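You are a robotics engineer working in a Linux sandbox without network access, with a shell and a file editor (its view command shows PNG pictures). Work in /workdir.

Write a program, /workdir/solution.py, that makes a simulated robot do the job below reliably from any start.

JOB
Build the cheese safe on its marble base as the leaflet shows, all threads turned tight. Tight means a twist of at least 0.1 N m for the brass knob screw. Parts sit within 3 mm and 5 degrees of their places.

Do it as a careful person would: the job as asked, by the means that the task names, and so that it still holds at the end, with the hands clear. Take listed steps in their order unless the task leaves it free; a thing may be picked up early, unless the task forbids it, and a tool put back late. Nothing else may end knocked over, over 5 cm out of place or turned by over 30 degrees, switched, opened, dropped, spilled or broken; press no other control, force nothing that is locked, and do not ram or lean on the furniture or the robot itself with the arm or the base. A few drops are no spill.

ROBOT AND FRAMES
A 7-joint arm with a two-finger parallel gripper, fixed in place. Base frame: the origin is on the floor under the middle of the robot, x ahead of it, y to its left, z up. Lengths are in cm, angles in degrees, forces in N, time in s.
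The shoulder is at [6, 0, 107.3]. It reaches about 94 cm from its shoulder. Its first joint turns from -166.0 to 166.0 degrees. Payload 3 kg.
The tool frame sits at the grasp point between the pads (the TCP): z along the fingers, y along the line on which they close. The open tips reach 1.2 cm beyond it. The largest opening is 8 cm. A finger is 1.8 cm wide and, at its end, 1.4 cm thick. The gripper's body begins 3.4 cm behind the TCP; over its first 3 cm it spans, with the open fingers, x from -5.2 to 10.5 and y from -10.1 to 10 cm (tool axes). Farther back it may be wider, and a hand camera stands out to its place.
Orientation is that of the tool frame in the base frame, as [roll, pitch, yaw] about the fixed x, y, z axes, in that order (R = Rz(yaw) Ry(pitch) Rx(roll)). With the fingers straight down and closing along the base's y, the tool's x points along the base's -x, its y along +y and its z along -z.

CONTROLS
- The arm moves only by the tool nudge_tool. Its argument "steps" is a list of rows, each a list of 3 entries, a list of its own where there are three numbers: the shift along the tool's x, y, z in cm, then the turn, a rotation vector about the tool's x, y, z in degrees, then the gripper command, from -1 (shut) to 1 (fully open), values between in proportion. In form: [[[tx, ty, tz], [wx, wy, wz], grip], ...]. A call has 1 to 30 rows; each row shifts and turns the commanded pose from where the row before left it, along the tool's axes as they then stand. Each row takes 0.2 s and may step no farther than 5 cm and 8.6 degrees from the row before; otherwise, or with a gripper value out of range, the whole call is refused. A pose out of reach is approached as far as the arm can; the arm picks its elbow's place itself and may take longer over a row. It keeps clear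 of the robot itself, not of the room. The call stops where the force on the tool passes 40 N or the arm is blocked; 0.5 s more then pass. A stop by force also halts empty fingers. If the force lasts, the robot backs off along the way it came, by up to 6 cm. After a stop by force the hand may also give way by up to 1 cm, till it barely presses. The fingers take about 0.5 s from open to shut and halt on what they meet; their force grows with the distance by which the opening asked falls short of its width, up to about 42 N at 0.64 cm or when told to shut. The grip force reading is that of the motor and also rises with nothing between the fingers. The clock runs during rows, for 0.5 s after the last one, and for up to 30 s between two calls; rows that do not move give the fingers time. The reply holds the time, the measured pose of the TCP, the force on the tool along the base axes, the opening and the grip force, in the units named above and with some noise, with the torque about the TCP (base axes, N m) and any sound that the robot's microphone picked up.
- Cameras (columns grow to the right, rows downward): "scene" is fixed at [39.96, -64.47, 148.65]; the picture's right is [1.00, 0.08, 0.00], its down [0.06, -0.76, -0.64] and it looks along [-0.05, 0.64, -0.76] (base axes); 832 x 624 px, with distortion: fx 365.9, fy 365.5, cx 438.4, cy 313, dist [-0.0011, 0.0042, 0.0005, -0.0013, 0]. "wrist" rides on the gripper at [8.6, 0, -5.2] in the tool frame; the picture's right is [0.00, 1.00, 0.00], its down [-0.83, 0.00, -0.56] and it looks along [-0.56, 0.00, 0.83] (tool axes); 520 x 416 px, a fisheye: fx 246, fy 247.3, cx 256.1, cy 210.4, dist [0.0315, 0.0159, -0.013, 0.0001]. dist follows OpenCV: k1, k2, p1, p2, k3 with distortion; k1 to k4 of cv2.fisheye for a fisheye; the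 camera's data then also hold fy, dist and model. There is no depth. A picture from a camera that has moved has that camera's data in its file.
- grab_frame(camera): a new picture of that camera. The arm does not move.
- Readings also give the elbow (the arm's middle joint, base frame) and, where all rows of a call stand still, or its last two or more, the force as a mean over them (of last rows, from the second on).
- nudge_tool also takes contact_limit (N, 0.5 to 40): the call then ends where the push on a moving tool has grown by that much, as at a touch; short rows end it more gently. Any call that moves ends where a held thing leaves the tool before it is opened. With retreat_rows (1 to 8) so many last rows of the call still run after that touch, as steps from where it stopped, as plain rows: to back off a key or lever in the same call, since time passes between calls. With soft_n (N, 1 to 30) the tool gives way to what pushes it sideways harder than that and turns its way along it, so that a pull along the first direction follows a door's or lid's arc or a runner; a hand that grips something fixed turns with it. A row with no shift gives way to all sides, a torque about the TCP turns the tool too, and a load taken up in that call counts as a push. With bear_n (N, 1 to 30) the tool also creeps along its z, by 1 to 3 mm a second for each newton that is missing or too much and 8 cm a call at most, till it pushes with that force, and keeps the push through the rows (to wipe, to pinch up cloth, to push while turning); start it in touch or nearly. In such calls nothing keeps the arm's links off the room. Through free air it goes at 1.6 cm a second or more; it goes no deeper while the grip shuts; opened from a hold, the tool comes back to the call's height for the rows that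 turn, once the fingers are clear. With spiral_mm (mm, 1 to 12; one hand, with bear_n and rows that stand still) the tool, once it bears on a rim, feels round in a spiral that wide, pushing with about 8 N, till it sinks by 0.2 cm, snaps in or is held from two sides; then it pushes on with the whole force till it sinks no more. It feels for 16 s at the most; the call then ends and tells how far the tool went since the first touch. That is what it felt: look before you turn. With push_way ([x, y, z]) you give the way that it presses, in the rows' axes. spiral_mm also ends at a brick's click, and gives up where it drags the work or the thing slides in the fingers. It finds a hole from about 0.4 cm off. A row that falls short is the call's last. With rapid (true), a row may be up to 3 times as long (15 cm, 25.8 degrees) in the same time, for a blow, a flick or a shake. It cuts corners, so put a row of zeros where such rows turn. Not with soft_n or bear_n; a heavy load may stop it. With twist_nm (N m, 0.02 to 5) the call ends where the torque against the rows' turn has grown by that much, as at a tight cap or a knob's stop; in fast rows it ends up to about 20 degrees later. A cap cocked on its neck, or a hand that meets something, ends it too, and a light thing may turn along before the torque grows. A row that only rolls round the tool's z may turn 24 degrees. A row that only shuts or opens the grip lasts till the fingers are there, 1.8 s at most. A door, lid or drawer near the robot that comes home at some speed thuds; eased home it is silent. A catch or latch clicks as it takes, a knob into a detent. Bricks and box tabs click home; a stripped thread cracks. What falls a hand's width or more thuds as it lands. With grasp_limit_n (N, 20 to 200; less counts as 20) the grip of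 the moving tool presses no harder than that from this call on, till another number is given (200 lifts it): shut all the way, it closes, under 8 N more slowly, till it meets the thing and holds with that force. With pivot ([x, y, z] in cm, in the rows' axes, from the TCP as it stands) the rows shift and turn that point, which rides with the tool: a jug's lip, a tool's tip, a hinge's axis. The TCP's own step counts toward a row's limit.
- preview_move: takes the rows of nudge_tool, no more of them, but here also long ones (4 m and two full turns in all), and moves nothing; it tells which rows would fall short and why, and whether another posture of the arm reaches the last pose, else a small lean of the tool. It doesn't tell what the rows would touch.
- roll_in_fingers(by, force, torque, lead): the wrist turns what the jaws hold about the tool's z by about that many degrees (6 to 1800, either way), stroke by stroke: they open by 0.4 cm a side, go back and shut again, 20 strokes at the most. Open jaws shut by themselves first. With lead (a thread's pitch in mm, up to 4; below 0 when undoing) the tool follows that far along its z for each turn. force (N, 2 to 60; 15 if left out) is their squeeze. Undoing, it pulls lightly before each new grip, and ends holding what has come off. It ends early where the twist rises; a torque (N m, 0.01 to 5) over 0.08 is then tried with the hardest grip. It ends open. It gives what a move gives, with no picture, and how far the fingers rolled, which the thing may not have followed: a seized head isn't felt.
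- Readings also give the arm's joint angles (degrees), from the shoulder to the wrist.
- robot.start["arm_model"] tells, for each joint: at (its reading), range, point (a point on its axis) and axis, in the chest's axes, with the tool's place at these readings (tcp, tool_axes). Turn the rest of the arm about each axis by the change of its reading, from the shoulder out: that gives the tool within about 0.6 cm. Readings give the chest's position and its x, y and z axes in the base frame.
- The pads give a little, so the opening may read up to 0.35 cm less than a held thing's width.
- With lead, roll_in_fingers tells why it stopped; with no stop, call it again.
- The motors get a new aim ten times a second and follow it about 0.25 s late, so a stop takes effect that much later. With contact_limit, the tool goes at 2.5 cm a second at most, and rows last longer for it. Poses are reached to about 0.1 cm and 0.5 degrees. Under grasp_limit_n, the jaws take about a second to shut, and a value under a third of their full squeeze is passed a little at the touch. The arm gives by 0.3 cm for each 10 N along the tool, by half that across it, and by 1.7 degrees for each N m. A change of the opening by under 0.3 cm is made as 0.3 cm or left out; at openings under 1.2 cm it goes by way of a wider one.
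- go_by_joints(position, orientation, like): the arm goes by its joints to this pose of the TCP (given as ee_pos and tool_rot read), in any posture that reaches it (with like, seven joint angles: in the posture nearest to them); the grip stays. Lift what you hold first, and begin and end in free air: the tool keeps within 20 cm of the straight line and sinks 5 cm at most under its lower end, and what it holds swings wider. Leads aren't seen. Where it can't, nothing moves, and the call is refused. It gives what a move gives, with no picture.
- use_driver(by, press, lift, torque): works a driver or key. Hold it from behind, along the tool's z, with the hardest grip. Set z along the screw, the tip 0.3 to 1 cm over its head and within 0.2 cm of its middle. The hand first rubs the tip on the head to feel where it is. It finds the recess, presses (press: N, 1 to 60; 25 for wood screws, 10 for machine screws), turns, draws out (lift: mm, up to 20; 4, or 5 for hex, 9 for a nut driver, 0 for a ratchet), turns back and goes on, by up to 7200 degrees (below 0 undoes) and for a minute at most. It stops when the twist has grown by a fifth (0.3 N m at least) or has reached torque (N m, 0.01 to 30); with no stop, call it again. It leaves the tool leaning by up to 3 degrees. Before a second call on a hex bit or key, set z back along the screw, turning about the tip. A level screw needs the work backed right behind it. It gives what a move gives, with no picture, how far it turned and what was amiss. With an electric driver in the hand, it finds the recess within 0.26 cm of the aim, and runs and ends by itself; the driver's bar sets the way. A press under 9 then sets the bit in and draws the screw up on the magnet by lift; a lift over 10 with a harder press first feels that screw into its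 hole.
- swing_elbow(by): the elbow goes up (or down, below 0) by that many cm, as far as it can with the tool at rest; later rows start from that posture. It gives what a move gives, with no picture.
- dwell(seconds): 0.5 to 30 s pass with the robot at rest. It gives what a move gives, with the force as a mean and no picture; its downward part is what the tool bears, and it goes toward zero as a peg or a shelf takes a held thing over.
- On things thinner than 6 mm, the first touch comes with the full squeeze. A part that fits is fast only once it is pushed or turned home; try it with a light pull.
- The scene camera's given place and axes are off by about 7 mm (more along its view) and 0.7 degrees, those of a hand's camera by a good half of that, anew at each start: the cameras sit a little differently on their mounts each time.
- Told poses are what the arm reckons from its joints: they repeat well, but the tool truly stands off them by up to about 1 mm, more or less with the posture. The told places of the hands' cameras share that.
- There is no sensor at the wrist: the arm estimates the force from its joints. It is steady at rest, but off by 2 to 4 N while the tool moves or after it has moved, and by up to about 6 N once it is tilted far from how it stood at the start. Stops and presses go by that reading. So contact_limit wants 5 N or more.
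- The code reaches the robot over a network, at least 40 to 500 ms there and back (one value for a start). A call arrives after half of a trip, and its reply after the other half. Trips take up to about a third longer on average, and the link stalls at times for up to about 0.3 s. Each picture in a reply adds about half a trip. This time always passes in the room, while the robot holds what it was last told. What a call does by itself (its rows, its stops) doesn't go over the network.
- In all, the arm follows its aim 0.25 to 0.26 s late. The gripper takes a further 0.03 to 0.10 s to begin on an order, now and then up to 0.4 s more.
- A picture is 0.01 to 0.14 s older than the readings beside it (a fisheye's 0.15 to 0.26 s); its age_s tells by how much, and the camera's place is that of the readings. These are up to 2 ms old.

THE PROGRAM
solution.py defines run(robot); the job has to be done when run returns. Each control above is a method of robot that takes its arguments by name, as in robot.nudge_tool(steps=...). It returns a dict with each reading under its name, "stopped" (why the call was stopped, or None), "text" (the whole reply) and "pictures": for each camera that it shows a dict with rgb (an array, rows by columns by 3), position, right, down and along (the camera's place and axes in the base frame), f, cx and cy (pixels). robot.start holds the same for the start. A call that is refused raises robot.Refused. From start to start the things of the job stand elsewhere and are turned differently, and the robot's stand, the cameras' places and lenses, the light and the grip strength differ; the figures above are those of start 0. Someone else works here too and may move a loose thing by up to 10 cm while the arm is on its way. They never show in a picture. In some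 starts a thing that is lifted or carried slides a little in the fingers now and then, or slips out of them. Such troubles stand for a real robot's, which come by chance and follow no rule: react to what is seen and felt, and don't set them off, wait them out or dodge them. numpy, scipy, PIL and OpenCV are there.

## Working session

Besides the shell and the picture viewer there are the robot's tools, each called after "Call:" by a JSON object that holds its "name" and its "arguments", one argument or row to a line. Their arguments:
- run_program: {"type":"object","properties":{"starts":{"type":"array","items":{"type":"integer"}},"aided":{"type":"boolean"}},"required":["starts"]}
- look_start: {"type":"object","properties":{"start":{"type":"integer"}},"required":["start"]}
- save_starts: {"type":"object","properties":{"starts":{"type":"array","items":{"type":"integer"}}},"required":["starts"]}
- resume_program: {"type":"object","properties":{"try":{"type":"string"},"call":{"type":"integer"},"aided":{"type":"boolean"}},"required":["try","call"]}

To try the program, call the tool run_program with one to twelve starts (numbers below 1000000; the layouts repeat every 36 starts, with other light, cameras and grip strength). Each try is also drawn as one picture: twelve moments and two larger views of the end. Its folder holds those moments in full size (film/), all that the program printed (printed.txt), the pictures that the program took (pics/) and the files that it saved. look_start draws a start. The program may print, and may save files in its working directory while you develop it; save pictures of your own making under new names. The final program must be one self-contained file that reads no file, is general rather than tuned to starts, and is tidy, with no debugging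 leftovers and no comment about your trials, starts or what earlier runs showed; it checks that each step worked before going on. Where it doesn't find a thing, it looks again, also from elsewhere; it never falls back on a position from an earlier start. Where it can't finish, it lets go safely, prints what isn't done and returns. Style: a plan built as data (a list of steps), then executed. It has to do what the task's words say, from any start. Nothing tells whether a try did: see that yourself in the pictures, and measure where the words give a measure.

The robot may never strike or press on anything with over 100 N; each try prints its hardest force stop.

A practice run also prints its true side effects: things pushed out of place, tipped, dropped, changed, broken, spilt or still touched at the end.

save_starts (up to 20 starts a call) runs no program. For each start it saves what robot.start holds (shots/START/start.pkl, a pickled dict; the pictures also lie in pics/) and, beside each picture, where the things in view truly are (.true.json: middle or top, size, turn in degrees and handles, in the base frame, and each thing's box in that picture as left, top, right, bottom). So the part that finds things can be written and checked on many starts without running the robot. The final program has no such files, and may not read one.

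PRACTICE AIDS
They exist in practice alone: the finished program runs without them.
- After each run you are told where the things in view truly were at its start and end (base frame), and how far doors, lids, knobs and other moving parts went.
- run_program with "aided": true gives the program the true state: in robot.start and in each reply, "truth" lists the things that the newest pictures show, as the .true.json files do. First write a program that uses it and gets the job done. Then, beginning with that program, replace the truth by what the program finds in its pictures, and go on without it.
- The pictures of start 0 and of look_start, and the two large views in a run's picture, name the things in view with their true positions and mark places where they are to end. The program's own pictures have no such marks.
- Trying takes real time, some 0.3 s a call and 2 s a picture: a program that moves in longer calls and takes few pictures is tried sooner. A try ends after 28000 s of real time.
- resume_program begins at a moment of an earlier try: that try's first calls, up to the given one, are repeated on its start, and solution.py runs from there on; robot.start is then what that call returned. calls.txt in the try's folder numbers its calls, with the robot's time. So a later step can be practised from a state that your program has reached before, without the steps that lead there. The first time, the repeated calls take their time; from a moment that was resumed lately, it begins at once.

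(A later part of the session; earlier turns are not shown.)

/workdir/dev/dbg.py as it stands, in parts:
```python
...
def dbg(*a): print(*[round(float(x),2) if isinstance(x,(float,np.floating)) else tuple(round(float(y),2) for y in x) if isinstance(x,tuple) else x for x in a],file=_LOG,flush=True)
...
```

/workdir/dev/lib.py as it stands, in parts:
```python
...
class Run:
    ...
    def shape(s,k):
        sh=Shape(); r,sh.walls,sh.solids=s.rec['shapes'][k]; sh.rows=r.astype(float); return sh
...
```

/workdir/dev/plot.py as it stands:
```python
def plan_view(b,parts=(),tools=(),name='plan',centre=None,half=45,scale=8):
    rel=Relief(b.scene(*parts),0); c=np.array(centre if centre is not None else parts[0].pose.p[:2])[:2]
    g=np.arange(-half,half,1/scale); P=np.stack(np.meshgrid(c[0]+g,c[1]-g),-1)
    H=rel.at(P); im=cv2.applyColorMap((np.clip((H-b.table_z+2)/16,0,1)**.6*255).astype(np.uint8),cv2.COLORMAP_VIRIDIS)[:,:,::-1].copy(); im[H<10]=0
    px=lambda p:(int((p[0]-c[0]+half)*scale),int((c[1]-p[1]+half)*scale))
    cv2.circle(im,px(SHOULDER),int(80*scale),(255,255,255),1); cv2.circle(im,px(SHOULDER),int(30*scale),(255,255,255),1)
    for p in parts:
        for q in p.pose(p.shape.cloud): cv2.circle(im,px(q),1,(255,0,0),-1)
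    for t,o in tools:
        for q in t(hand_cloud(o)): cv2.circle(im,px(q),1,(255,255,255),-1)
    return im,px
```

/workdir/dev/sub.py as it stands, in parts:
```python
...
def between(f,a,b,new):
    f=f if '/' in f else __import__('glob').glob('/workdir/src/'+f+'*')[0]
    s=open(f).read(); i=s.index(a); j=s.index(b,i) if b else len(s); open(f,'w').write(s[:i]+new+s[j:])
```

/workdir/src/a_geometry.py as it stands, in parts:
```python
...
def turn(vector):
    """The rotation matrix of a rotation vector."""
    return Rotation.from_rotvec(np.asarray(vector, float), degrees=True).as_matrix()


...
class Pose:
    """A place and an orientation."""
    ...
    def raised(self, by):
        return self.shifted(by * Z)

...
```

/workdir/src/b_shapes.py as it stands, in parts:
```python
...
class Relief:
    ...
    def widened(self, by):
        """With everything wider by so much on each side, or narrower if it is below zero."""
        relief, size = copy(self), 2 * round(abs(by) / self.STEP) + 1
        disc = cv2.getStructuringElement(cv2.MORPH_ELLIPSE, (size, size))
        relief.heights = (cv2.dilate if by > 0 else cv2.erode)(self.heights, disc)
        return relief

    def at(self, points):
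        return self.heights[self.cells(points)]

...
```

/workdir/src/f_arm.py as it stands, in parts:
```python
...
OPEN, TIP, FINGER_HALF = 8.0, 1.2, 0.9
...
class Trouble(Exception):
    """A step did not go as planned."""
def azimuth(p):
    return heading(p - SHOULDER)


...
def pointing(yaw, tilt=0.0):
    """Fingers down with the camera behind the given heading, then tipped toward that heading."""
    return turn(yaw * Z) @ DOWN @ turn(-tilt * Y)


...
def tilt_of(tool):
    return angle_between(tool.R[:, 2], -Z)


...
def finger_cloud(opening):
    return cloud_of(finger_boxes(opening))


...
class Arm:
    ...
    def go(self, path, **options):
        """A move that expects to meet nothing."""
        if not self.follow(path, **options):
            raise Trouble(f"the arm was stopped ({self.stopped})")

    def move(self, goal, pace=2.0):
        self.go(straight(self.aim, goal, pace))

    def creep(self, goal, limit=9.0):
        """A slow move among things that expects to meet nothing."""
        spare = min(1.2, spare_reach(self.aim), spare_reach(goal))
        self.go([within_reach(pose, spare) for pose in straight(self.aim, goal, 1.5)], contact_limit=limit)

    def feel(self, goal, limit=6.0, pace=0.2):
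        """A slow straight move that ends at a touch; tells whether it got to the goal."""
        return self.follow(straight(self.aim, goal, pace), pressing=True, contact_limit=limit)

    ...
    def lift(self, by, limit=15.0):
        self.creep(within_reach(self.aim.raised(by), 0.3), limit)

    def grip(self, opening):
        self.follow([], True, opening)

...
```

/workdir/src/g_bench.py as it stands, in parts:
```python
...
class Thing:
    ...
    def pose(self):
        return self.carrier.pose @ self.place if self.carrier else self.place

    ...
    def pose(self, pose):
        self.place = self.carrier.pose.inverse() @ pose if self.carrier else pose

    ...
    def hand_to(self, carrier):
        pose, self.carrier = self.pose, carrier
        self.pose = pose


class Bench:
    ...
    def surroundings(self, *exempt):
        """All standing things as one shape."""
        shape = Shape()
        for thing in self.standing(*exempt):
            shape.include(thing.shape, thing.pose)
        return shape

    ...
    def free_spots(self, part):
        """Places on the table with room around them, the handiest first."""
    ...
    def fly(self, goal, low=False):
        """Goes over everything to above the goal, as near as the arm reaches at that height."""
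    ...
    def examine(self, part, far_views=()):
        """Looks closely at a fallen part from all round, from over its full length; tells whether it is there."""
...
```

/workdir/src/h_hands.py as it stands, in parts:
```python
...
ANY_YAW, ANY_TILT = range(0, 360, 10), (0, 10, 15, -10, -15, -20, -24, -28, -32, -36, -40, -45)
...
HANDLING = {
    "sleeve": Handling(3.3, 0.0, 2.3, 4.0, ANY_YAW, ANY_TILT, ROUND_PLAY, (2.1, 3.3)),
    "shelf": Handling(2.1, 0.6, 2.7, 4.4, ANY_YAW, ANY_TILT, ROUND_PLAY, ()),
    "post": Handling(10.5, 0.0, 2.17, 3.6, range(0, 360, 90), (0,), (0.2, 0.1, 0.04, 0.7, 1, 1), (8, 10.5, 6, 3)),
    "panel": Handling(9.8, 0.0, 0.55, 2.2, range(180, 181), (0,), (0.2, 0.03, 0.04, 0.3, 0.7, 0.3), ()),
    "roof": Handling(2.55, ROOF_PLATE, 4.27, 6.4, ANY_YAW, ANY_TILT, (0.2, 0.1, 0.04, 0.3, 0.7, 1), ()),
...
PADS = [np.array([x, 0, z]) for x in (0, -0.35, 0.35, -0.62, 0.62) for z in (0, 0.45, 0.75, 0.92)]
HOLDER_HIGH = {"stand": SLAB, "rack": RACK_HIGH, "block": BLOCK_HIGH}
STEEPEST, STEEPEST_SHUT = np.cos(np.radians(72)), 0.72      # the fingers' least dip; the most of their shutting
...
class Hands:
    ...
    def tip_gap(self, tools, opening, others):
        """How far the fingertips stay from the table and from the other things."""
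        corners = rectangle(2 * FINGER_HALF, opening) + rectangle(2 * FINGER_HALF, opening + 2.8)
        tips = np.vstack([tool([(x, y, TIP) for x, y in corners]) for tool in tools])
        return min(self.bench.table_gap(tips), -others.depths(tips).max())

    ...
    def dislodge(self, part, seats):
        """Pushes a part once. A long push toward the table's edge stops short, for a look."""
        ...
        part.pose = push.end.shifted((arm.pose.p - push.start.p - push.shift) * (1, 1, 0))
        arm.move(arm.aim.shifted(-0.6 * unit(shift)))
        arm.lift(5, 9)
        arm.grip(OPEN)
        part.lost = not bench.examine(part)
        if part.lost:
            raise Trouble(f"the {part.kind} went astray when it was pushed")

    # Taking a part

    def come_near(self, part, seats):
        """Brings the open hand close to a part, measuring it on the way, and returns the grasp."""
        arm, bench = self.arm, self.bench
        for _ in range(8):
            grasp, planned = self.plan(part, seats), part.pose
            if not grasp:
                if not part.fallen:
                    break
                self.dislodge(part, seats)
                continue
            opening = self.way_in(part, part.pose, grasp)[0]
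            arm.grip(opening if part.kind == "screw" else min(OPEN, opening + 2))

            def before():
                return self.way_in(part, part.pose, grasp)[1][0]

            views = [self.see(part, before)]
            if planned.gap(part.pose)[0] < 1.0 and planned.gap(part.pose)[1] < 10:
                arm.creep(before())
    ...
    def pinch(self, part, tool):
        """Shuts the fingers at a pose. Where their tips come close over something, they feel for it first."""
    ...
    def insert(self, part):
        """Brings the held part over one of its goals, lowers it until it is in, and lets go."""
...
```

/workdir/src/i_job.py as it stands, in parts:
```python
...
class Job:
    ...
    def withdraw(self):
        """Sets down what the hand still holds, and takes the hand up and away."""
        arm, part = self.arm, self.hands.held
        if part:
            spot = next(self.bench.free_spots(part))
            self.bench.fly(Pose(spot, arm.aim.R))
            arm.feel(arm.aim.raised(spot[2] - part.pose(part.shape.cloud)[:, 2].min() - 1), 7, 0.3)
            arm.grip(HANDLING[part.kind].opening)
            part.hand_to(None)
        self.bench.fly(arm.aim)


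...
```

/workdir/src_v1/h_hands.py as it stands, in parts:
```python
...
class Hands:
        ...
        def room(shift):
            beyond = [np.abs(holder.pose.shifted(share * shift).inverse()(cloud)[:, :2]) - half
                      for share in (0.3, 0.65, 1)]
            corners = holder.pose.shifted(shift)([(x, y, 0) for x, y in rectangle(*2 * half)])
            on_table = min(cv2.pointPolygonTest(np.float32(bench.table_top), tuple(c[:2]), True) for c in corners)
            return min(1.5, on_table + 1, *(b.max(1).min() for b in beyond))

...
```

```bash
cd /workdir; cat src/f_arm.py | sed -n 1,259p
```

```text
# --------------------------------------------------------------------------------------- arm

SHOULDER = np.array([6.0, 0.0, 107.3])
UPPER_ARM, FOREARM, HAND_LONG, WRIST_OFFSET, LINK_RADIUS = 32.65, 39.25, 20.7, 8.8, 5.8
DOWN = np.diag([-1.0, 1.0, -1.0])
OPEN, TIP, FINGER_HALF = 8.0, 1.2, 0.9
HAND_BOXES = np.array([[(-2.4, -10.4, -10), (2.4, 10.4, -3.4)],      # palm
                       [(0, -1.5, -10), (10.5, 1.5, -4.8)],          # camera
                       [(-5.3, -3.0, -10), (0, 3.0, -4.5)],          # its counterpart
                       [(-3.7, -10.2, -16), (3.7, 0, -10)]])         # the lug on the flange


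class Trouble(Exception):
    """A step did not go as planned."""


def azimuth(p):
    return heading(p - SHOULDER)


def around(distance, angle, z):
    """The point at that distance and azimuth from the shoulder, and at that height."""
    return SHOULDER * (1, 1, 0) + distance * toward(angle) + z * Z


def pointing(yaw, tilt=0.0):
    """Fingers down with the camera behind the given heading, then tipped toward that heading."""
    return turn(yaw * Z) @ DOWN @ turn(-tilt * Y)


def hand_yaw(R):
    return heading(-(swing(R[:, 2], -Z) @ R)[:, 0])


def tilt_of(tool):
    return angle_between(tool.R[:, 2], -Z)


def wrist_of(tool):
    """Where the wrist joint sits for a pose of the tool."""
    along = tool.R[:, 2]
    back = tool.p - HAND_LONG * along
    out = back - SHOULDER
    return back - WRIST_OFFSET * unit(out - along * (out @ along))


def elbow_of(wrist):
    """Where the elbow sits when it is at its highest."""
    span, out = min(norm(wrist - SHOULDER), UPPER_ARM + FOREARM), unit(wrist - SHOULDER)
    ahead = (span ** 2 + UPPER_ARM ** 2 - FOREARM ** 2) / (2 * span)
    return SHOULDER + ahead * out + np.sqrt(max(UPPER_ARM ** 2 - ahead ** 2, 0)) * unit(Z - out[2] * out)


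def spare_reach(tool):
    return UPPER_ARM + FOREARM - norm(wrist_of(tool) - SHOULDER)


def spare_bend(tool):
    """How far the wrist is from bending over backward, as it does where the fingers point away from the robot."""
    outward, sideways, _ = turn(-azimuth(tool.p) * Z) @ tool.R[:, 2]
    return 60 * max(min(0.78, norm((tool.p - SHOULDER)[:2]) / 62) - outward, abs(sideways) - 0.75 * outward)


def wrist_roll(tool):
    """The hand's heading relative to the arm, unwrapped about the middle of the last joint's range."""
    return wrap(hand_yaw(tool.R) - azimuth(tool.p) - 45) + 45


def spare_roll(tool):
    return 164 - abs(wrist_roll(tool) - 45) - 0.6 * max(0.0, tilt_of(tool) - 15)


def within_reach(tool, spare=1.2):
    """The pose, drawn toward the robot as far as the arm's length asks."""
    for _ in range(3):
        tool = tool.shifted(-max(0.0, spare - spare_reach(tool)) * toward(azimuth(tool.p)))
    return tool


def finger_boxes(opening):
    inner = opening / 2
    return np.array([[(-half, a, low), (half, b, high)]
                     for half, thick, low, high in ((FINGER_HALF, 1.4, -TIP, TIP), (1.1, 2.7, -3.4, -TIP))
                     for a, b in ((inner, inner + thick), (-inner - thick, -inner))])


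def cloud_of(boxes):
    shape = Shape()
    for low, high in boxes:
        shape.block(low, high)
    return shape.cloud


BODY_CLOUD = cloud_of(HAND_BOXES)


@cache
def finger_cloud(opening):
    return cloud_of(finger_boxes(opening))


def hand_cloud(opening):
    return np.vstack([BODY_CLOUD, finger_cloud(opening)])


def clearance(tool, opening, cloud):
    """How far the hand and the forearm stay from the points. The fingers' gap counts fourfold."""
    cloud = cloud[np.abs(cloud[:, :2] - tool.p[:2]).max(1) < 35]
    if not len(cloud):
        return 20.0
    local = tool.inverse()(cloud)

    def gap(beyond):
        return (np.linalg.norm(np.maximum(beyond, 0), axis=1) + np.minimum(beyond.max(1), 0)).min(initial=20)

    close = local[np.abs(local).max(1) < 9]
    gaps = [gap(np.maximum(low - local, local - high)) for low, high in HAND_BOXES]
    gaps += [4 * gap(np.maximum(low - close, close - high)) for low, high in finger_boxes(opening)]
    gaps.append(gap(np.c_[np.hypot(local[:, 0], local[:, 1]) - 5.3, np.abs(local[:, 2] + 18.5) - 8.7]))

    wrist = wrist_of(tool)
    elbow = elbow_of(wrist)
    fork = wrist + 7.5 * unit(np.cross(wrist - elbow, tool.R[:, 2]))
    for a, b in ((wrist, elbow), (fork, elbow), (wrist, fork)):
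        share = np.clip((cloud - a) @ (b - a) / norm(b - a) ** 2, 0, 1)
        gaps.append(np.linalg.norm(cloud - a - share[:, None] * (b - a), axis=1).min() - LINK_RADIUS)
    return min(gaps)


def eased(length, pace, first, last):
    """Shares of a way, in steps that grow from first to pace and shrink again to last."""
    rising, falling = [], []
    while sum(rising) + sum(falling) < length or not falling:
        up, down = min(pace, first * 1.8 ** len(rising)), min(pace, last * 1.8 ** len(falling))
        if down <= up or not falling:
            falling.append(down)
        else:
            rising.append(up)
    steps = np.array(rising + falling[::-1])
    return np.cumsum(steps) / steps.sum()


def station_of(pose):
    """A pose of the tool as numbers that can be blended: its place, its heading and its tilt."""
    yaw = hand_yaw(pose.R)
    return np.r_[pose.p, yaw, turn_of(pointing(yaw).T @ pose.R)]


def pose_at(station):
    return Pose(station[:3], pointing(station[3]) @ turn(station[4:]))


def through(stations, pace):
    """Poses along the way through the stations, at most a pace apart, with a soft start and end."""
    legs = np.diff(stations, axis=0)
    turns = np.abs(legs[:, 3]) + np.linalg.norm(legs[:, 4:], axis=1)
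    marks = np.r_[0, np.cumsum(np.maximum(np.linalg.norm(legs[:, :3], axis=1), turns * pace / 7.5) + 1e-6)]
    stops = marks[-1] * eased(marks[-1], pace, min(0.7, pace), min(0.3, pace))
    return [pose_at(station) for station in np.array([np.interp(stops, marks, c) for c in np.transpose(stations)]).T]


def straight(start, end, pace):
    a, b = station_of(start), station_of(end)
    b[3] = a[3] + wrap(b[3] - a[3])
    return through([a, b], pace)


def skewed(tool, skew):
    """A pose of the tool with the small lean, about the arm's line and across it, that its joints do not tell."""
    return Pose(tool.p, turn(turn(azimuth(tool.p) * Z) @ np.r_[skew, 0]) @ tool.R)


class Arm:
    """The robot's controls in terms of poses."""

    def __init__(self, robot):
        self.robot, self.opening, self.last_view, self.skew = robot, OPEN, None, np.zeros(2)
        self.note(robot.start)
        self.told_mount = self.mount = self.pose.inverse() @ told_camera(robot.start["pictures"]["wrist"])

    def note(self, reply, aim=None, pressing=False):
        """Takes over a reply. The aim is the commanded pose, which the arm follows in small jumps."""
        told = Pose(reply["ee_pos"], Rotation.from_euler("xyz", reply["tool_rot"], degrees=True).as_matrix())
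        self.pose = skewed(told, self.skew)
        self.width, self.stopped = reply["width"], reply["stopped"]
        self.last_joint, self.elbow = reply["joint angles"][6], reply["elbow"]
        if aim is None or self.stopped:
            self.aim = self.pose
        elif pressing:
            self.aim = aim
        else:
            self.aim = Pose(self.pose.p + np.clip(aim.p - self.pose.p, -0.08, 0.08),
                            turn(np.clip(turn_of(aim.R @ self.pose.R.T), -0.33, 0.33)) @ self.pose.R)
        dbg_reply(reply)

    def follow(self, path, pressing=False, opening=None, **options):
        """Goes through the poses and then rests, with a new opening if one is given; tells whether it got there."""
        poses, grips = [self.aim, *path], [self.opening] * len(path)
        self.opening = self.opening if opening is None else float(np.clip(opening, 0, OPEN))
        poses, grips = poses + [poses[-1]] * 3, grips + [self.opening] * 3
        for i in range(0, len(grips), 30):
            batch = poses[i:i + 31]
            told = [skewed(pose, -self.skew) for pose in batch]
            steps = [a.inverse() @ b for a, b in zip(told, told[1:])]
            rows = [[s.p.tolist(), turn_of(s.R).tolist(), 2 * grip / OPEN - 1] for s, grip in zip(steps, grips[i:])]
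            self.note(self.robot.nudge_tool(steps=rows, **options), batch[-1], pressing)
            if "left the tool" in (self.stopped or ""):
                raise Trouble("it slipped out of the fingers")
            if self.stopped:
                return False
        return True

    def go(self, path, **options):
        """A move that expects to meet nothing."""
        if not self.follow(path, **options):
            raise Trouble(f"the arm was stopped ({self.stopped})")

    def move(self, goal, pace=2.0):
        self.go(straight(self.aim, goal, pace))

    def creep(self, goal, limit=9.0):
        """A slow move among things that expects to meet nothing."""
        spare = min(1.2, spare_reach(self.aim), spare_reach(goal))
        self.go([within_reach(pose, spare) for pose in straight(self.aim, goal, 1.5)], contact_limit=limit)

    def feel(self, goal, limit=6.0, pace=0.2):
        """A slow straight move that ends at a touch; tells whether it got to the goal."""
        return self.follow(straight(self.aim, goal, pace), pressing=True, contact_limit=limit)

    def feel_round(self, force):
        """Bears down on what the tool touches, and feels in a spiral for where it sinks in."""
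        self.follow([], bear_n=force, spiral_mm=5, push_way=(-self.pose.R[2]).tolist())

    def stations_to(self, goal):
        """The present station and the goal's, turned the way round that the last joint can go."""
        a, b = station_of(self.aim), station_of(goal)
        rolled = wrap(wrist_roll(self.aim) + self.last_joint) - self.last_joint
        b[3] = a[3] + wrist_roll(goal) + azimuth(goal.p) - rolled - azimuth(self.aim.p)
        return a, b

    def raise_elbow(self):
        """Brings the elbow back up if it has swivelled aside."""
        sag = elbow_of(wrist_of(self.pose))[2] - self.elbow[2]
        if sag > 4 and tilt_of(self.pose) < 30:
            dbg("elbow", sag)
            self.note(self.robot.swing_elbow(by=sag), self.aim)

    def lift(self, by, limit=15.0):
        self.creep(within_reach(self.aim.raised(by), 0.3), limit)

    def grip(self, opening):
        self.follow([], True, opening)

    def picture(self):
        picture = self.robot.grab_frame(camera="wrist")["pictures"]["wrist"]
        self.pose = skewed(Pose(self.pose.p, told_camera(picture).R @ self.told_mount.R.T), self.skew)
        self.last_view = View(picture, self.pose, self.width, self.mount)
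        return self.last_view
```

```bash
cd /workdir; cat dev/t_fuzz.py
```

```text
"""t_fuzz.py kind n seed: random lying states -> can the planner get the part in?"""
exec(open('/workdir/dev/lib.py').read()); exec(open('/workdir/dev/plot.py').read())
import time
kind,n,seed=sys.argv[1],int(sys.argv[2]),int(sys.argv[3]); rng=np.random.default_rng(seed)
RUNS=['052_start13','052_start14','052_start15','052_start16','052_start18','052_start22','051_start20','025_start0','025_start12','025_start2','025_start4','025_start5','025_start6','025_start8','025_start9','029_start7','029_start10','029_start28','029_start29','028_start11']
STEP={'sleeve':['slide the sleeve'],'post':['set post 1','set post 2','set post 3','set post 4'],'panel':['slide in panel %d'%i for i in (1,2,3,4)],'knob':['put on the knob'],'screw':['run the screw'],'driver':['tighten'],'shelf':['slide the shelf']}[kind]
W={}; fails=[]; ok=0; npush=[]
def seats_for(b,step):
    base=b.one('base')
    if kind in ON_ROD: z,d=ON_ROD[kind]; return Seat(base,Pose(z*Z),ROD_TOP-z,d).turned(30)
    if kind=='post': x,y=CORNERS[int(step[-1])-1]; return [Seat(base,Pose.upright((x,y,.8),heading((-x,-y))-45),1.4)]
    if kind=='panel': i=int(step[-1])-1; return Seat(base,Pose.upright(7*toward(90*i+90)+2.2*Z,90*i),10.6,3).turned(180)
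    if kind=='screw': return Seat(base,Pose(16.1*Z),.9,.4).turned(30)
    return Seat(b.one('block'),Pose((0,3,.5)),4,.5).turned(30)
while ok+len(fails)<n:
    run,step=rng.choice(RUNS),rng.choice(STEP)
    try: R,b,h=world(run,step)
    except IndexError: continue
    c=[p for p in b.all(kind) if p.carrier is not b.one('base') and not p.lost]
    if not c or any(t.carrier is b.arm for t in b.things): continue
    p=min(c,key=lambda p:norm(p.pose.p-SHOULDER)); a,z=p.pose.p,b.one('base').pose.p
    if p.carrier: p.home=Seat(p.carrier,p.place,HOLDER_HIGH[p.carrier.kind]-p.place.p[2])
    p.hand_to(None); p.fallen=True; rel=Relief(b.scene(p),0)
    for k in range(300):
        at=a+rng.uniform(0,1)*(z-a)+rng.normal(size=3)*6
        Rm=turn(rng.uniform(0,360)*Z)@(turn(90*X) if kind!='shelf' and not(kind=='knob' and rng.random()<.6) else turn(180*X*rng.integers(2)))@turn((0 if kind=='panel' else 90*rng.integers(4))*Z)
        if kind=='screw': Rm=turn(rng.uniform(0,360)*Z)@(turn(77*X) if rng.random()<.75 else UPSIDE_DOWN)
        pose=Pose(at-Rm@p.shape.middle,Rm); H=rel.at(pose(p.shape.cloud)); lvl=H.max()
        if (lvl<78.6 or kind in('screw','knob') and lvl<88) and lvl>70 and rel.widened(-1).at(at)>lvl-.1: break
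    else: continue
    p.pose=pose.raised(lvl-pose(p.shape.cloud)[:,2].min()); first=p.pose; seats=seats_for(b,step); log=[]; t=time.time(); good=False
    try:
        for k in range(9):
            g=h.plan(p,seats)
            if not g: push=h.best_push(p,seats); p.pose=push.end; log.append('push%.0f'%norm(push.shift)); continue
            s=h.best_seat(p,g,h.goals,b.surroundings(p))[1]; log.append('t%.0f>%s'%(tilt_of(p.pose@g),s.carrier.kind if s.carrier else 'bed' if s.place.lean>20 else 'rest'))
            if s.carrier is seats[0].carrier: good=True; break
            p.place,p.carrier,p.fallen=s.place,s.carrier,not s.carrier
            if kind=='screw' and s.place(1.45*Z)[2]>76.5: log[-1]+='%.0f'%s.place.lean; p.place=Pose(s.place(1.45*Z)-1.8*Z)
    except Trouble as e: log.append('TROUBLE')
    if not good or '-v' in sys.argv: print('ok  ' if good else 'FAIL',len(fails),run,step,first(p.shape.middle).round(1),'lean %.0f r %.0f'%(first.lean,norm((first(p.shape.middle)-SHOULDER)[:2])),log,'%.0fs'%(time.time()-t),flush=True)
    npush.append(sum(l.startswith('push') for l in log))
    if good: ok+=1
    else:
        p.carrier=None; fails.append(label(plan_view(b,[p],half=35,scale=5)[0],len(fails)))
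print(kind,'ok',ok,'of',n,'pushes',np.bincount(npush))
if fails: save('fuzz_'+kind,fails[:12],min(4,len(fails)))
```

```bash
cd /workdir; cat > /tmp/ed.py <<'E'
import sys; sys.path.insert(0,'dev'); from sub import *
sub('h_h','''    # Taking a part
''','''    def rough_pinch(self, part):
        """A pose at which the fingers get round the screw, at whatever angle to it; None if there is none."""
        others, middle, best = self.bench.surroundings(part), part.pose(part.shape.middle), (0.0, None)
        for tilt, yaw, pad in product((0, 15, -15, 30, -30, -45), ANY_YAW, PADS):
            tool = Pose(middle, pointing(yaw, tilt)) @ Pose(-pad)
            if self.tip_gap([tool], ROUGH_OPENING, others) > best[0] / 4:
                ease = self.ease([tool @ Pose(-4.5 * Z), tool], ROUGH_OPENING, others, best[0])
                best = max(best, (min(ease, 0.5) - 0.002 * abs(tilt) - 0.1 * abs(pad[0]), tool), key=by_first)
        dbg("rough", best[0], best[1] and tilt_of(best[1]))
        return best[1]

    def fish_out(self, part, tool):
        """Pinches a part at a pose of the tool, and lets it go where there is room."""
        arm, before = self.arm, tool @ Pose(-4.5 * Z)
        arm.grip(ROUGH_OPENING)
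        self.bench.fly(before)
        arm.creep(before)
        arm.move(before)
        self.pinch(part, tool)
        part.hand_to(arm)
        arm.creep(before)
        self.put_away(part)
        part.lost = not self.bench.examine(part)
        if part.lost:
            raise Trouble(f"the {part.kind} went astray when it was moved")

    def put_away(self, part):
        """Lowers a part onto free table, however it is held, and lets go."""
        arm, spot = self.arm, next(self.bench.free_spots(part))
        lowest = min(part.pose(part.shape.cloud)[:, 2].min(), arm.pose(finger_cloud(0))[:, 2].min())
        tool = Pose(spot + (arm.pose.p[2] - lowest) * Z, turn((azimuth(spot) - azimuth(arm.aim.p)) * Z) @ arm.aim.R)
        self.bench.fly(tool)
        arm.feel(tool.raised(-0.5), 7, 0.3)
        arm.grip(max(ROUGH_OPENING, HANDLING[part.kind].opening))
        part.hand_to(None)
        part.fallen = True
        arm.lift(6, 9)
        arm.grip(OPEN)

    # Taking a part
''')
sub('h_h','''                self.dislodge(part, seats)
                continue
''','''                tool = self.rough_pinch(part) if part.kind == "screw" else None
                self.fish_out(part, tool) if tool else self.dislodge(part, seats)
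                continue
'''.replace('''                self.fish_out(part, tool) if tool else self.dislodge(part, seats)
''','''                if tool:
                    self.fish_out(part, tool)
                else:
                    self.dislodge(part, seats)
'''))
sub('h_h','''HOLDER_HIGH = {''','''ROUGH_OPENING = 3.0     # takes in the screw at any angle
HOLDER_HIGH = {''')
between('i_j','''        arm, part = self.arm, self.hands.held
        if part:
            spot''','''

PLAN = ''','''        if self.hands.held:
            self.hands.put_away(self.hands.held)
        if self.bench.table:
            self.bench.fly(self.arm.aim)
''')
E
python3 /tmp/ed.py; python3 - <<'E'
s=open('/workdir/dev/t_fuzz.py').read()
s=s.replace("            if not g: push=","            if not g and kind=='screw' and h.rough_pinch(p): p.pose=Pose(next(b.free_spots(p))+.4*Z,turn(rng.uniform(0,360)*Z)@turn(77*X)); p.pose=p.pose.raised(b.table_z-p.pose(p.shape.cloud)[:,2].min()); log.append('fish'); continue\n            if not g: push=")
s=s.replace("and rel.widened(-1).at(at)>lvl-.1: break","and rel.widened(-1).at(at)>lvl-.1 and ('-w' not in sys.argv or rel.widened(1.6).at(at)>lvl+1): break")
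open('/workdir/dev/t_fuzz.py','w').write(s)
E
(timeout 550 python3 dev/t_fuzz.py screw 16 1 -w -v > /tmp/f1 2>&1 &  timeout 550 python3 dev/t_fuzz.py screw 16 2 -w -v > /tmp/f2 2>&1; wait); cat /tmp/f1 /tmp/f2 | cut -c1-150
```

```text
ok   0 052_start13 run the screw [76.  21.2 79.2] lean 180 r 73 ['t60>bed90', 't10>base'] 16s
ok   0 052_start13 run the screw [58.3 33.9 74.7] lean 180 r 62 ['t30>bed', 't2>bed90', 't10>base'] 27s
ok   0 052_start15 run the screw [61.4 27.9 74.5] lean 77 r 62 ['fish', 't2>bed55', 't10>base'] 7s
ok   0 052_start13 run the screw [67.2 17.1 74.4] lean 77 r 64 ['fish', 't2>bed55', 't10>base'] 8s
FAIL 0 052_start16 run the screw [54.5 30.4 74.4] lean 77 r 57 ['TROUBLE'] 6s
FAIL 1 052_start15 run the screw [53.1 35.4 74.9] lean 180 r 59 ['TROUBLE'] 18s
FAIL 2 052_start14 run the screw [48.9 60.2 74.8] lean 180 r 74 ['TROUBLE'] 12s
ok   3 051_start20 run the screw [59.7 30.7 74.5] lean 77 r 62 ['t13>bed55', 't10>base'] 2s
FAIL 3 052_start18 run the screw [60.1 35.4 74.4] lean 77 r 65 ['TROUBLE'] 3s
ok   4 052_start18 run the screw [48.2 44.  87.8] lean 77 r 61 ['t2>bed75', 't10>base'] 5s
FAIL 4 052_start16 run the screw [55.5 29.7 74.4] lean 77 r 58 ['TROUBLE'] 8s
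ok   5 052_start18 run the screw [51.  39.9 88.2] lean 180 r 60 ['t50>bed90', 't10>base'] 13s
FAIL 5 051_start20 run the screw [65.1 34.4 74.5] lean 77 r 68 ['TROUBLE'] 4s
FAIL 6 052_start15 run the screw [71.1 31.5 74.5] lean 77 r 72 ['TROUBLE'] 5s
ok   7 051_start20 run the screw [45.2 40.6 74.9] lean 180 r 56 ['fish', 't2>bed55', 't10>base'] 37s
ok   7 052_start16 run the screw [65.3 23.9 74.4] lean 77 r 64 ['fish', 't3>bed55', 't10>base'] 7s
screw ok 9 of 16 pushes [16]
FAIL 0 052_start22 run the screw [57.6 25.1 74.4] lean 77 r 57 ['TROUBLE'] 5s
ok   1 052_start13 run the screw [69.1 15.3 74.4] lean 77 r 65 ['fish', 't2>bed55', 't10>base'] 8s
ok   1 052_start15 run the screw [51.  46.9 88.3] lean 180 r 65 ['t15>bed', 't12>bed90', 't10>base'] 49s
ok   1 051_start20 run the screw [69.4 28.7 79. ] lean 77 r 70 ['t37>bed35', 't10>base'] 5s
ok   1 052_start15 run the screw [50.4 44.4 87.9] lean 77 r 63 ['t7>bed55', 't10>base'] 5s
FAIL 1 052_start15 run the screw [68.8 28.8 74.5] lean 77 r 69 ['TROUBLE'] 3s
ok   2 052_start15 run the screw [44.8 47.6 88.3] lean 180 r 61 ['t60>bed90', 't10>base'] 17s
FAIL 2 052_start22 run the screw [34.9 43.4 74.4] lean 77 r 52 ['TROUBLE'] 4s
ok   3 052_start16 run the screw [49.4 43.4 88.2] lean 180 r 61 ['t65>bed90', 't10>base'] 16s
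ok   3 052_start14 run the screw [54.4 27.5 74.4] lean 77 r 56 ['fish', 't2>bed35', 't10>base'] 7s
ok   3 052_start16 run the screw [48.7 47.9 88.2] lean 180 r 64 ['t15>bed', 't2>bed90', 't10>base'] 47s
ok   3 052_start14 run the screw [38.1 52.  87.8] lean 77 r 61 ['fish', 't2>bed35', 't10>base'] 16s
ok   3 052_start22 run the screw [55.  28.6 74.8] lean 180 r 57 ['t20>bed', 't2>bed90', 't10>base'] 36s
FAIL 3 052_start18 run the screw [43.  36.9 74.4] lean 77 r 52 ['TROUBLE'] 3s
FAIL 4 052_start16 run the screw [61.4 43.5 74.8] lean 180 r 70 ['TROUBLE'] 15s
ok   5 052_start22 run the screw [69.  15.9 74.8] lean 180 r 65 ['t10>bed', 't2>bed90', 't10>base'] 34s
screw ok 11 of 16 pushes [16]
```

View /workdir/view/fuzz_screw.png

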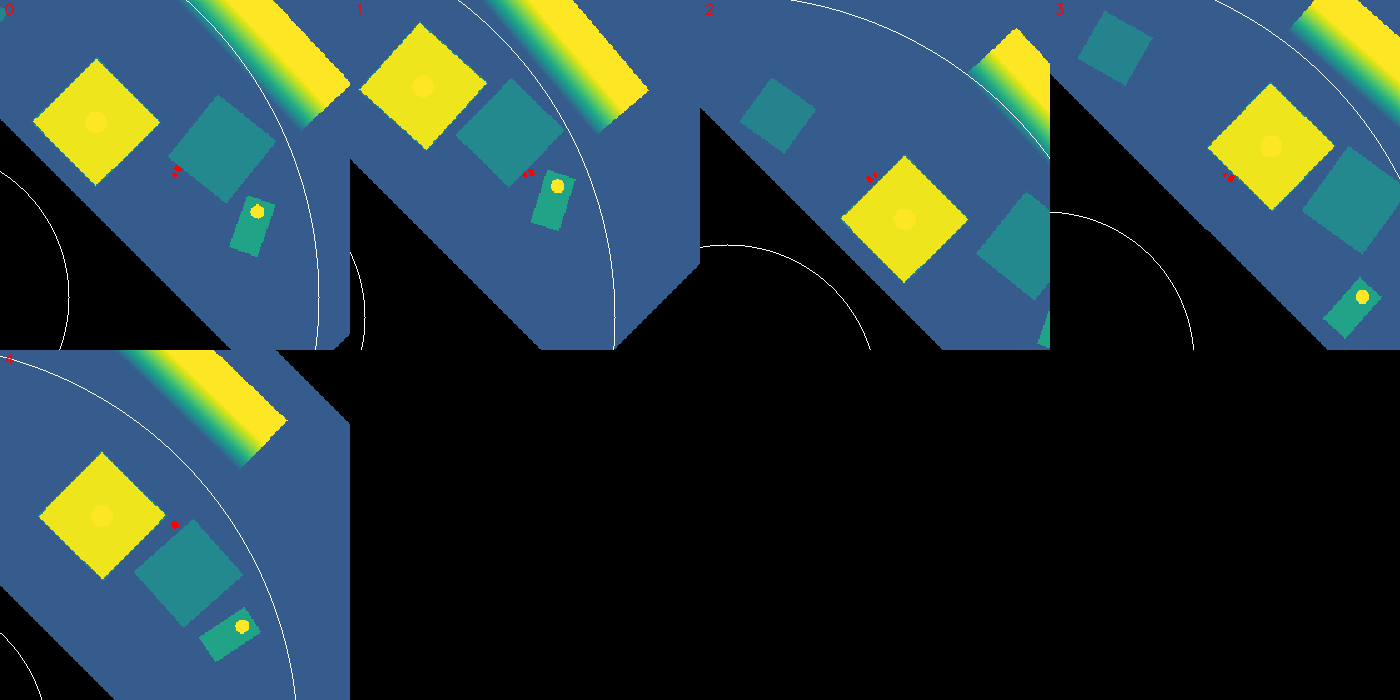

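```bash
cd /workdir; cat dev/plot.py; sed -n 1,66p src/c_parts.py; sed -n 108,149p src/b_shapes.py
```

```text
def plan_view(b,parts=(),tools=(),name='plan',centre=None,half=45,scale=8):
    rel=Relief(b.scene(*parts),0); c=np.array(centre if centre is not None else parts[0].pose.p[:2])[:2]
    g=np.arange(-half,half,1/scale); P=np.stack(np.meshgrid(c[0]+g,c[1]-g),-1)
    H=rel.at(P); im=cv2.applyColorMap((np.clip((H-b.table_z+2)/16,0,1)**.6*255).astype(np.uint8),cv2.COLORMAP_VIRIDIS)[:,:,::-1].copy(); im[H<10]=0
    px=lambda p:(int((p[0]-c[0]+half)*scale),int((c[1]-p[1]+half)*scale))
    cv2.circle(im,px(SHOULDER),int(80*scale),(255,255,255),1); cv2.circle(im,px(SHOULDER),int(30*scale),(255,255,255),1)
    for p in parts:
        for q in p.pose(p.shape.cloud): cv2.circle(im,px(q),1,(255,0,0),-1)
    for t,o in tools:
        for q in t(hand_cloud(o)): cv2.circle(im,px(q),1,(255,255,255),-1)
    return im,px

# ------------------------------------------------------------------------------------- parts
# Each part's frame has its origin at the middle of its foot.

SLAB, ROD_TOP, SOCKET, SOCKET_FLOOR = 2.2, 16.15, 7.0, 0.8
SLEEVE_HIGH, SHELF_HIGH, POST_HIGH, PANEL_HIGH = 4.2, 2.2, 12.0, 9.9
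ROOF_PLATE, ROOF_HIGH, KNOB_HIGH, SCREW_HIGH, BLOCK_HIGH = 1.2, 2.8, 2.0, 1.7, 4.5
PANEL_LONG, BAR, DRIVER_LONG, OVAL = 12.9, 1.4, 20.6, 0.94
RACK_HIGH, SEAT, SHANK, LEAFLET_SLOPE = 2.6, 0.8, 1.3, 63.0
ROOF_SEAT, KNOB_SEAT = 12.2, 15.0
TABLE_HALF = np.array([65.0, 36.0])
SPINLESS, BEECH = ("sleeve", "shelf", "knob", "screw"), ("sleeve", "shelf", "post")
CORNERS, PITS = rectangle(2 * SOCKET, 2 * SOCKET), rectangle(6, 6)
SLOTS = [(0, y) for y in (-6, -2, 2, 6)]


def base_shape():
    shape = Shape().outline(rectangle(18.38, 18.38), SLAB, 0.6, WHITE)
    for x, y in CORNERS:
        shape.outline(rectangle(2.26, 2.26, x, y), SLAB, 0.3, DARK)
    shape.wall([(SLAB + 2, 0.67), (ROD_TOP - 0.3, 0.67)], 0.5)
    return shape.block((-9.2, -9.2, 0), (9.2, 9.2, SLAB)).drum(0.68, SLAB, ROD_TOP)


def sleeve_shape():
    shape = Shape().ring(0.74, SLEEVE_HIGH - 0.1, 24, DARK).ring(1.2, SLEEVE_HIGH, 24)
    shape.ring(0.74, 0, 24, DARK).ring(1.2, 0, 24).wall([(0, 1.2), (SLEEVE_HIGH, 1.2)], 0.3)
    return shape.drum(1.2, 0, SLEEVE_HIGH - 0.1)


def shelf_shape():
    shape = Shape().ring(5.4, 0.6, 60).ring(1.4, SHELF_HIGH, 24).ring(0.73, SHELF_HIGH, 20, DARK)
    return shape.drum(5.4, 0, 0.6).drum(1.4, 0.6, SHELF_HIGH)


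def post_shape():
    """Its grooves face along x and y."""
    a, g, d = 1.1, 0.36, 0.5
    section = [(a, a), (g, a), (g, d), (-g, d), (-g, a), (-a, a), (-a, -a), (a, -a),
               (a, -g), (d, -g), (d, g), (a, g)]
    shape = Shape().outline(section, POST_HIGH, 0.2).outline(section, 0, 0.25)
    for x, y in section:
        if max(abs(x), abs(y)) == a:
            shape.line((x, y, 0), (x, y, POST_HIGH), 0.7, -unit([x, y, 0]))
    for low, high in (((-a, -a), (d, d)), ((-a, -a), (a, -g)), ((-a, -a), (-g, a)), ((g, g), (a, a))):
        shape.block((*low, 0), (*high, POST_HIGH))
    return shape


def panel_shape():
    """It is long along x and thin along y."""
    shape = Shape().outline(rectangle(PANEL_LONG, 0.6), PANEL_HIGH, 0.45, GREEN)
    for x, y in rectangle(PANEL_LONG, 0.6):
        shape.line((x, y, 2), (x, y, PANEL_HIGH), 0.9, -np.sign(x) * X)
    return shape.block((-PANEL_LONG / 2, -0.3, 0), (PANEL_LONG / 2, 0.3, PANEL_HIGH))


def roof_shape():
    shape = Shape().outline(rectangle(18, 18), ROOF_PLATE, 0.6)
    shape.ring(2.2, ROOF_HIGH, 32).ring(0.75, ROOF_HIGH, 24, DARK)
    return shape.block((-9, -9, 0), (9, 9, ROOF_PLATE)).drum(2.2, ROOF_PLATE, ROOF_HIGH)


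def knob_shape():
    shape = Shape().ring(0.32, KNOB_HIGH, 16, DARK).ring(1.7, KNOB_HIGH - 0.3, 36).ring(1.4, KNOB_HIGH, 24)
    shape.ring(0.75, 0, 24, DARK).ring(1.68, 0, 24).wall([(0, 1.7), (KNOB_HIGH - 0.3, 1.7)], 0.3, WHITE)

    @property
    def middle(self):
        return (self.cloud.min(0) + self.cloud.max(0)) / 2


class Relief:
    """The heights of some (shape, pose) items over a floor, as a map."""

    STEP, CORNER, SIZE = 0.25, np.array([-50, -75]), 760

    def __init__(self, items, floor):
        self.heights = np.full((self.SIZE, self.SIZE), floor, np.float32)
        for shape, pose in items:
            corners, back = self.cells(pose(shape.cloud)), pose.inverse()
            i, j = np.mgrid[tuple(slice(c.min(), c.max() + 1) for c in corners)].reshape(2, -1)
            feet = np.c_[self.CORNER + self.STEP * np.c_[i, j], np.zeros(len(i))]
            tops = 1e6 * (1 - shape.entries(back(feet.mean(0) + 1e6 * Z), back(feet), 0))
            self.heights[i, j] = np.maximum(self.heights[i, j], tops)

    def cells(self, points):
        cells = np.clip((points[..., :2] - self.CORNER) / self.STEP + 0.5, 0, self.SIZE - 1).astype(int)
        return cells[..., 0], cells[..., 1]

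    def widened(self, by):
        """With everything wider by so much on each side, or narrower if it is below zero."""
        relief, size = copy(self), 2 * round(abs(by) / self.STEP) + 1
        disc = cv2.getStructuringElement(cv2.MORPH_ELLIPSE, (size, size))
        relief.heights = (cv2.dilate if by > 0 else cv2.erode)(self.heights, disc)
        return relief

    def at(self, points):
        return self.heights[self.cells(points)]

    def gap(self, points):
        """How far a body of points is over the relief."""
        return (points[..., 2] - self.at(points)).min(-1)


def rectangle(length, width, x=0.0, y=0.0):
    return [(x + i * length / 2, y + j * width / 2) for i, j in ((1, 1), (-1, 1), (-1, -1), (1, -1))]
```

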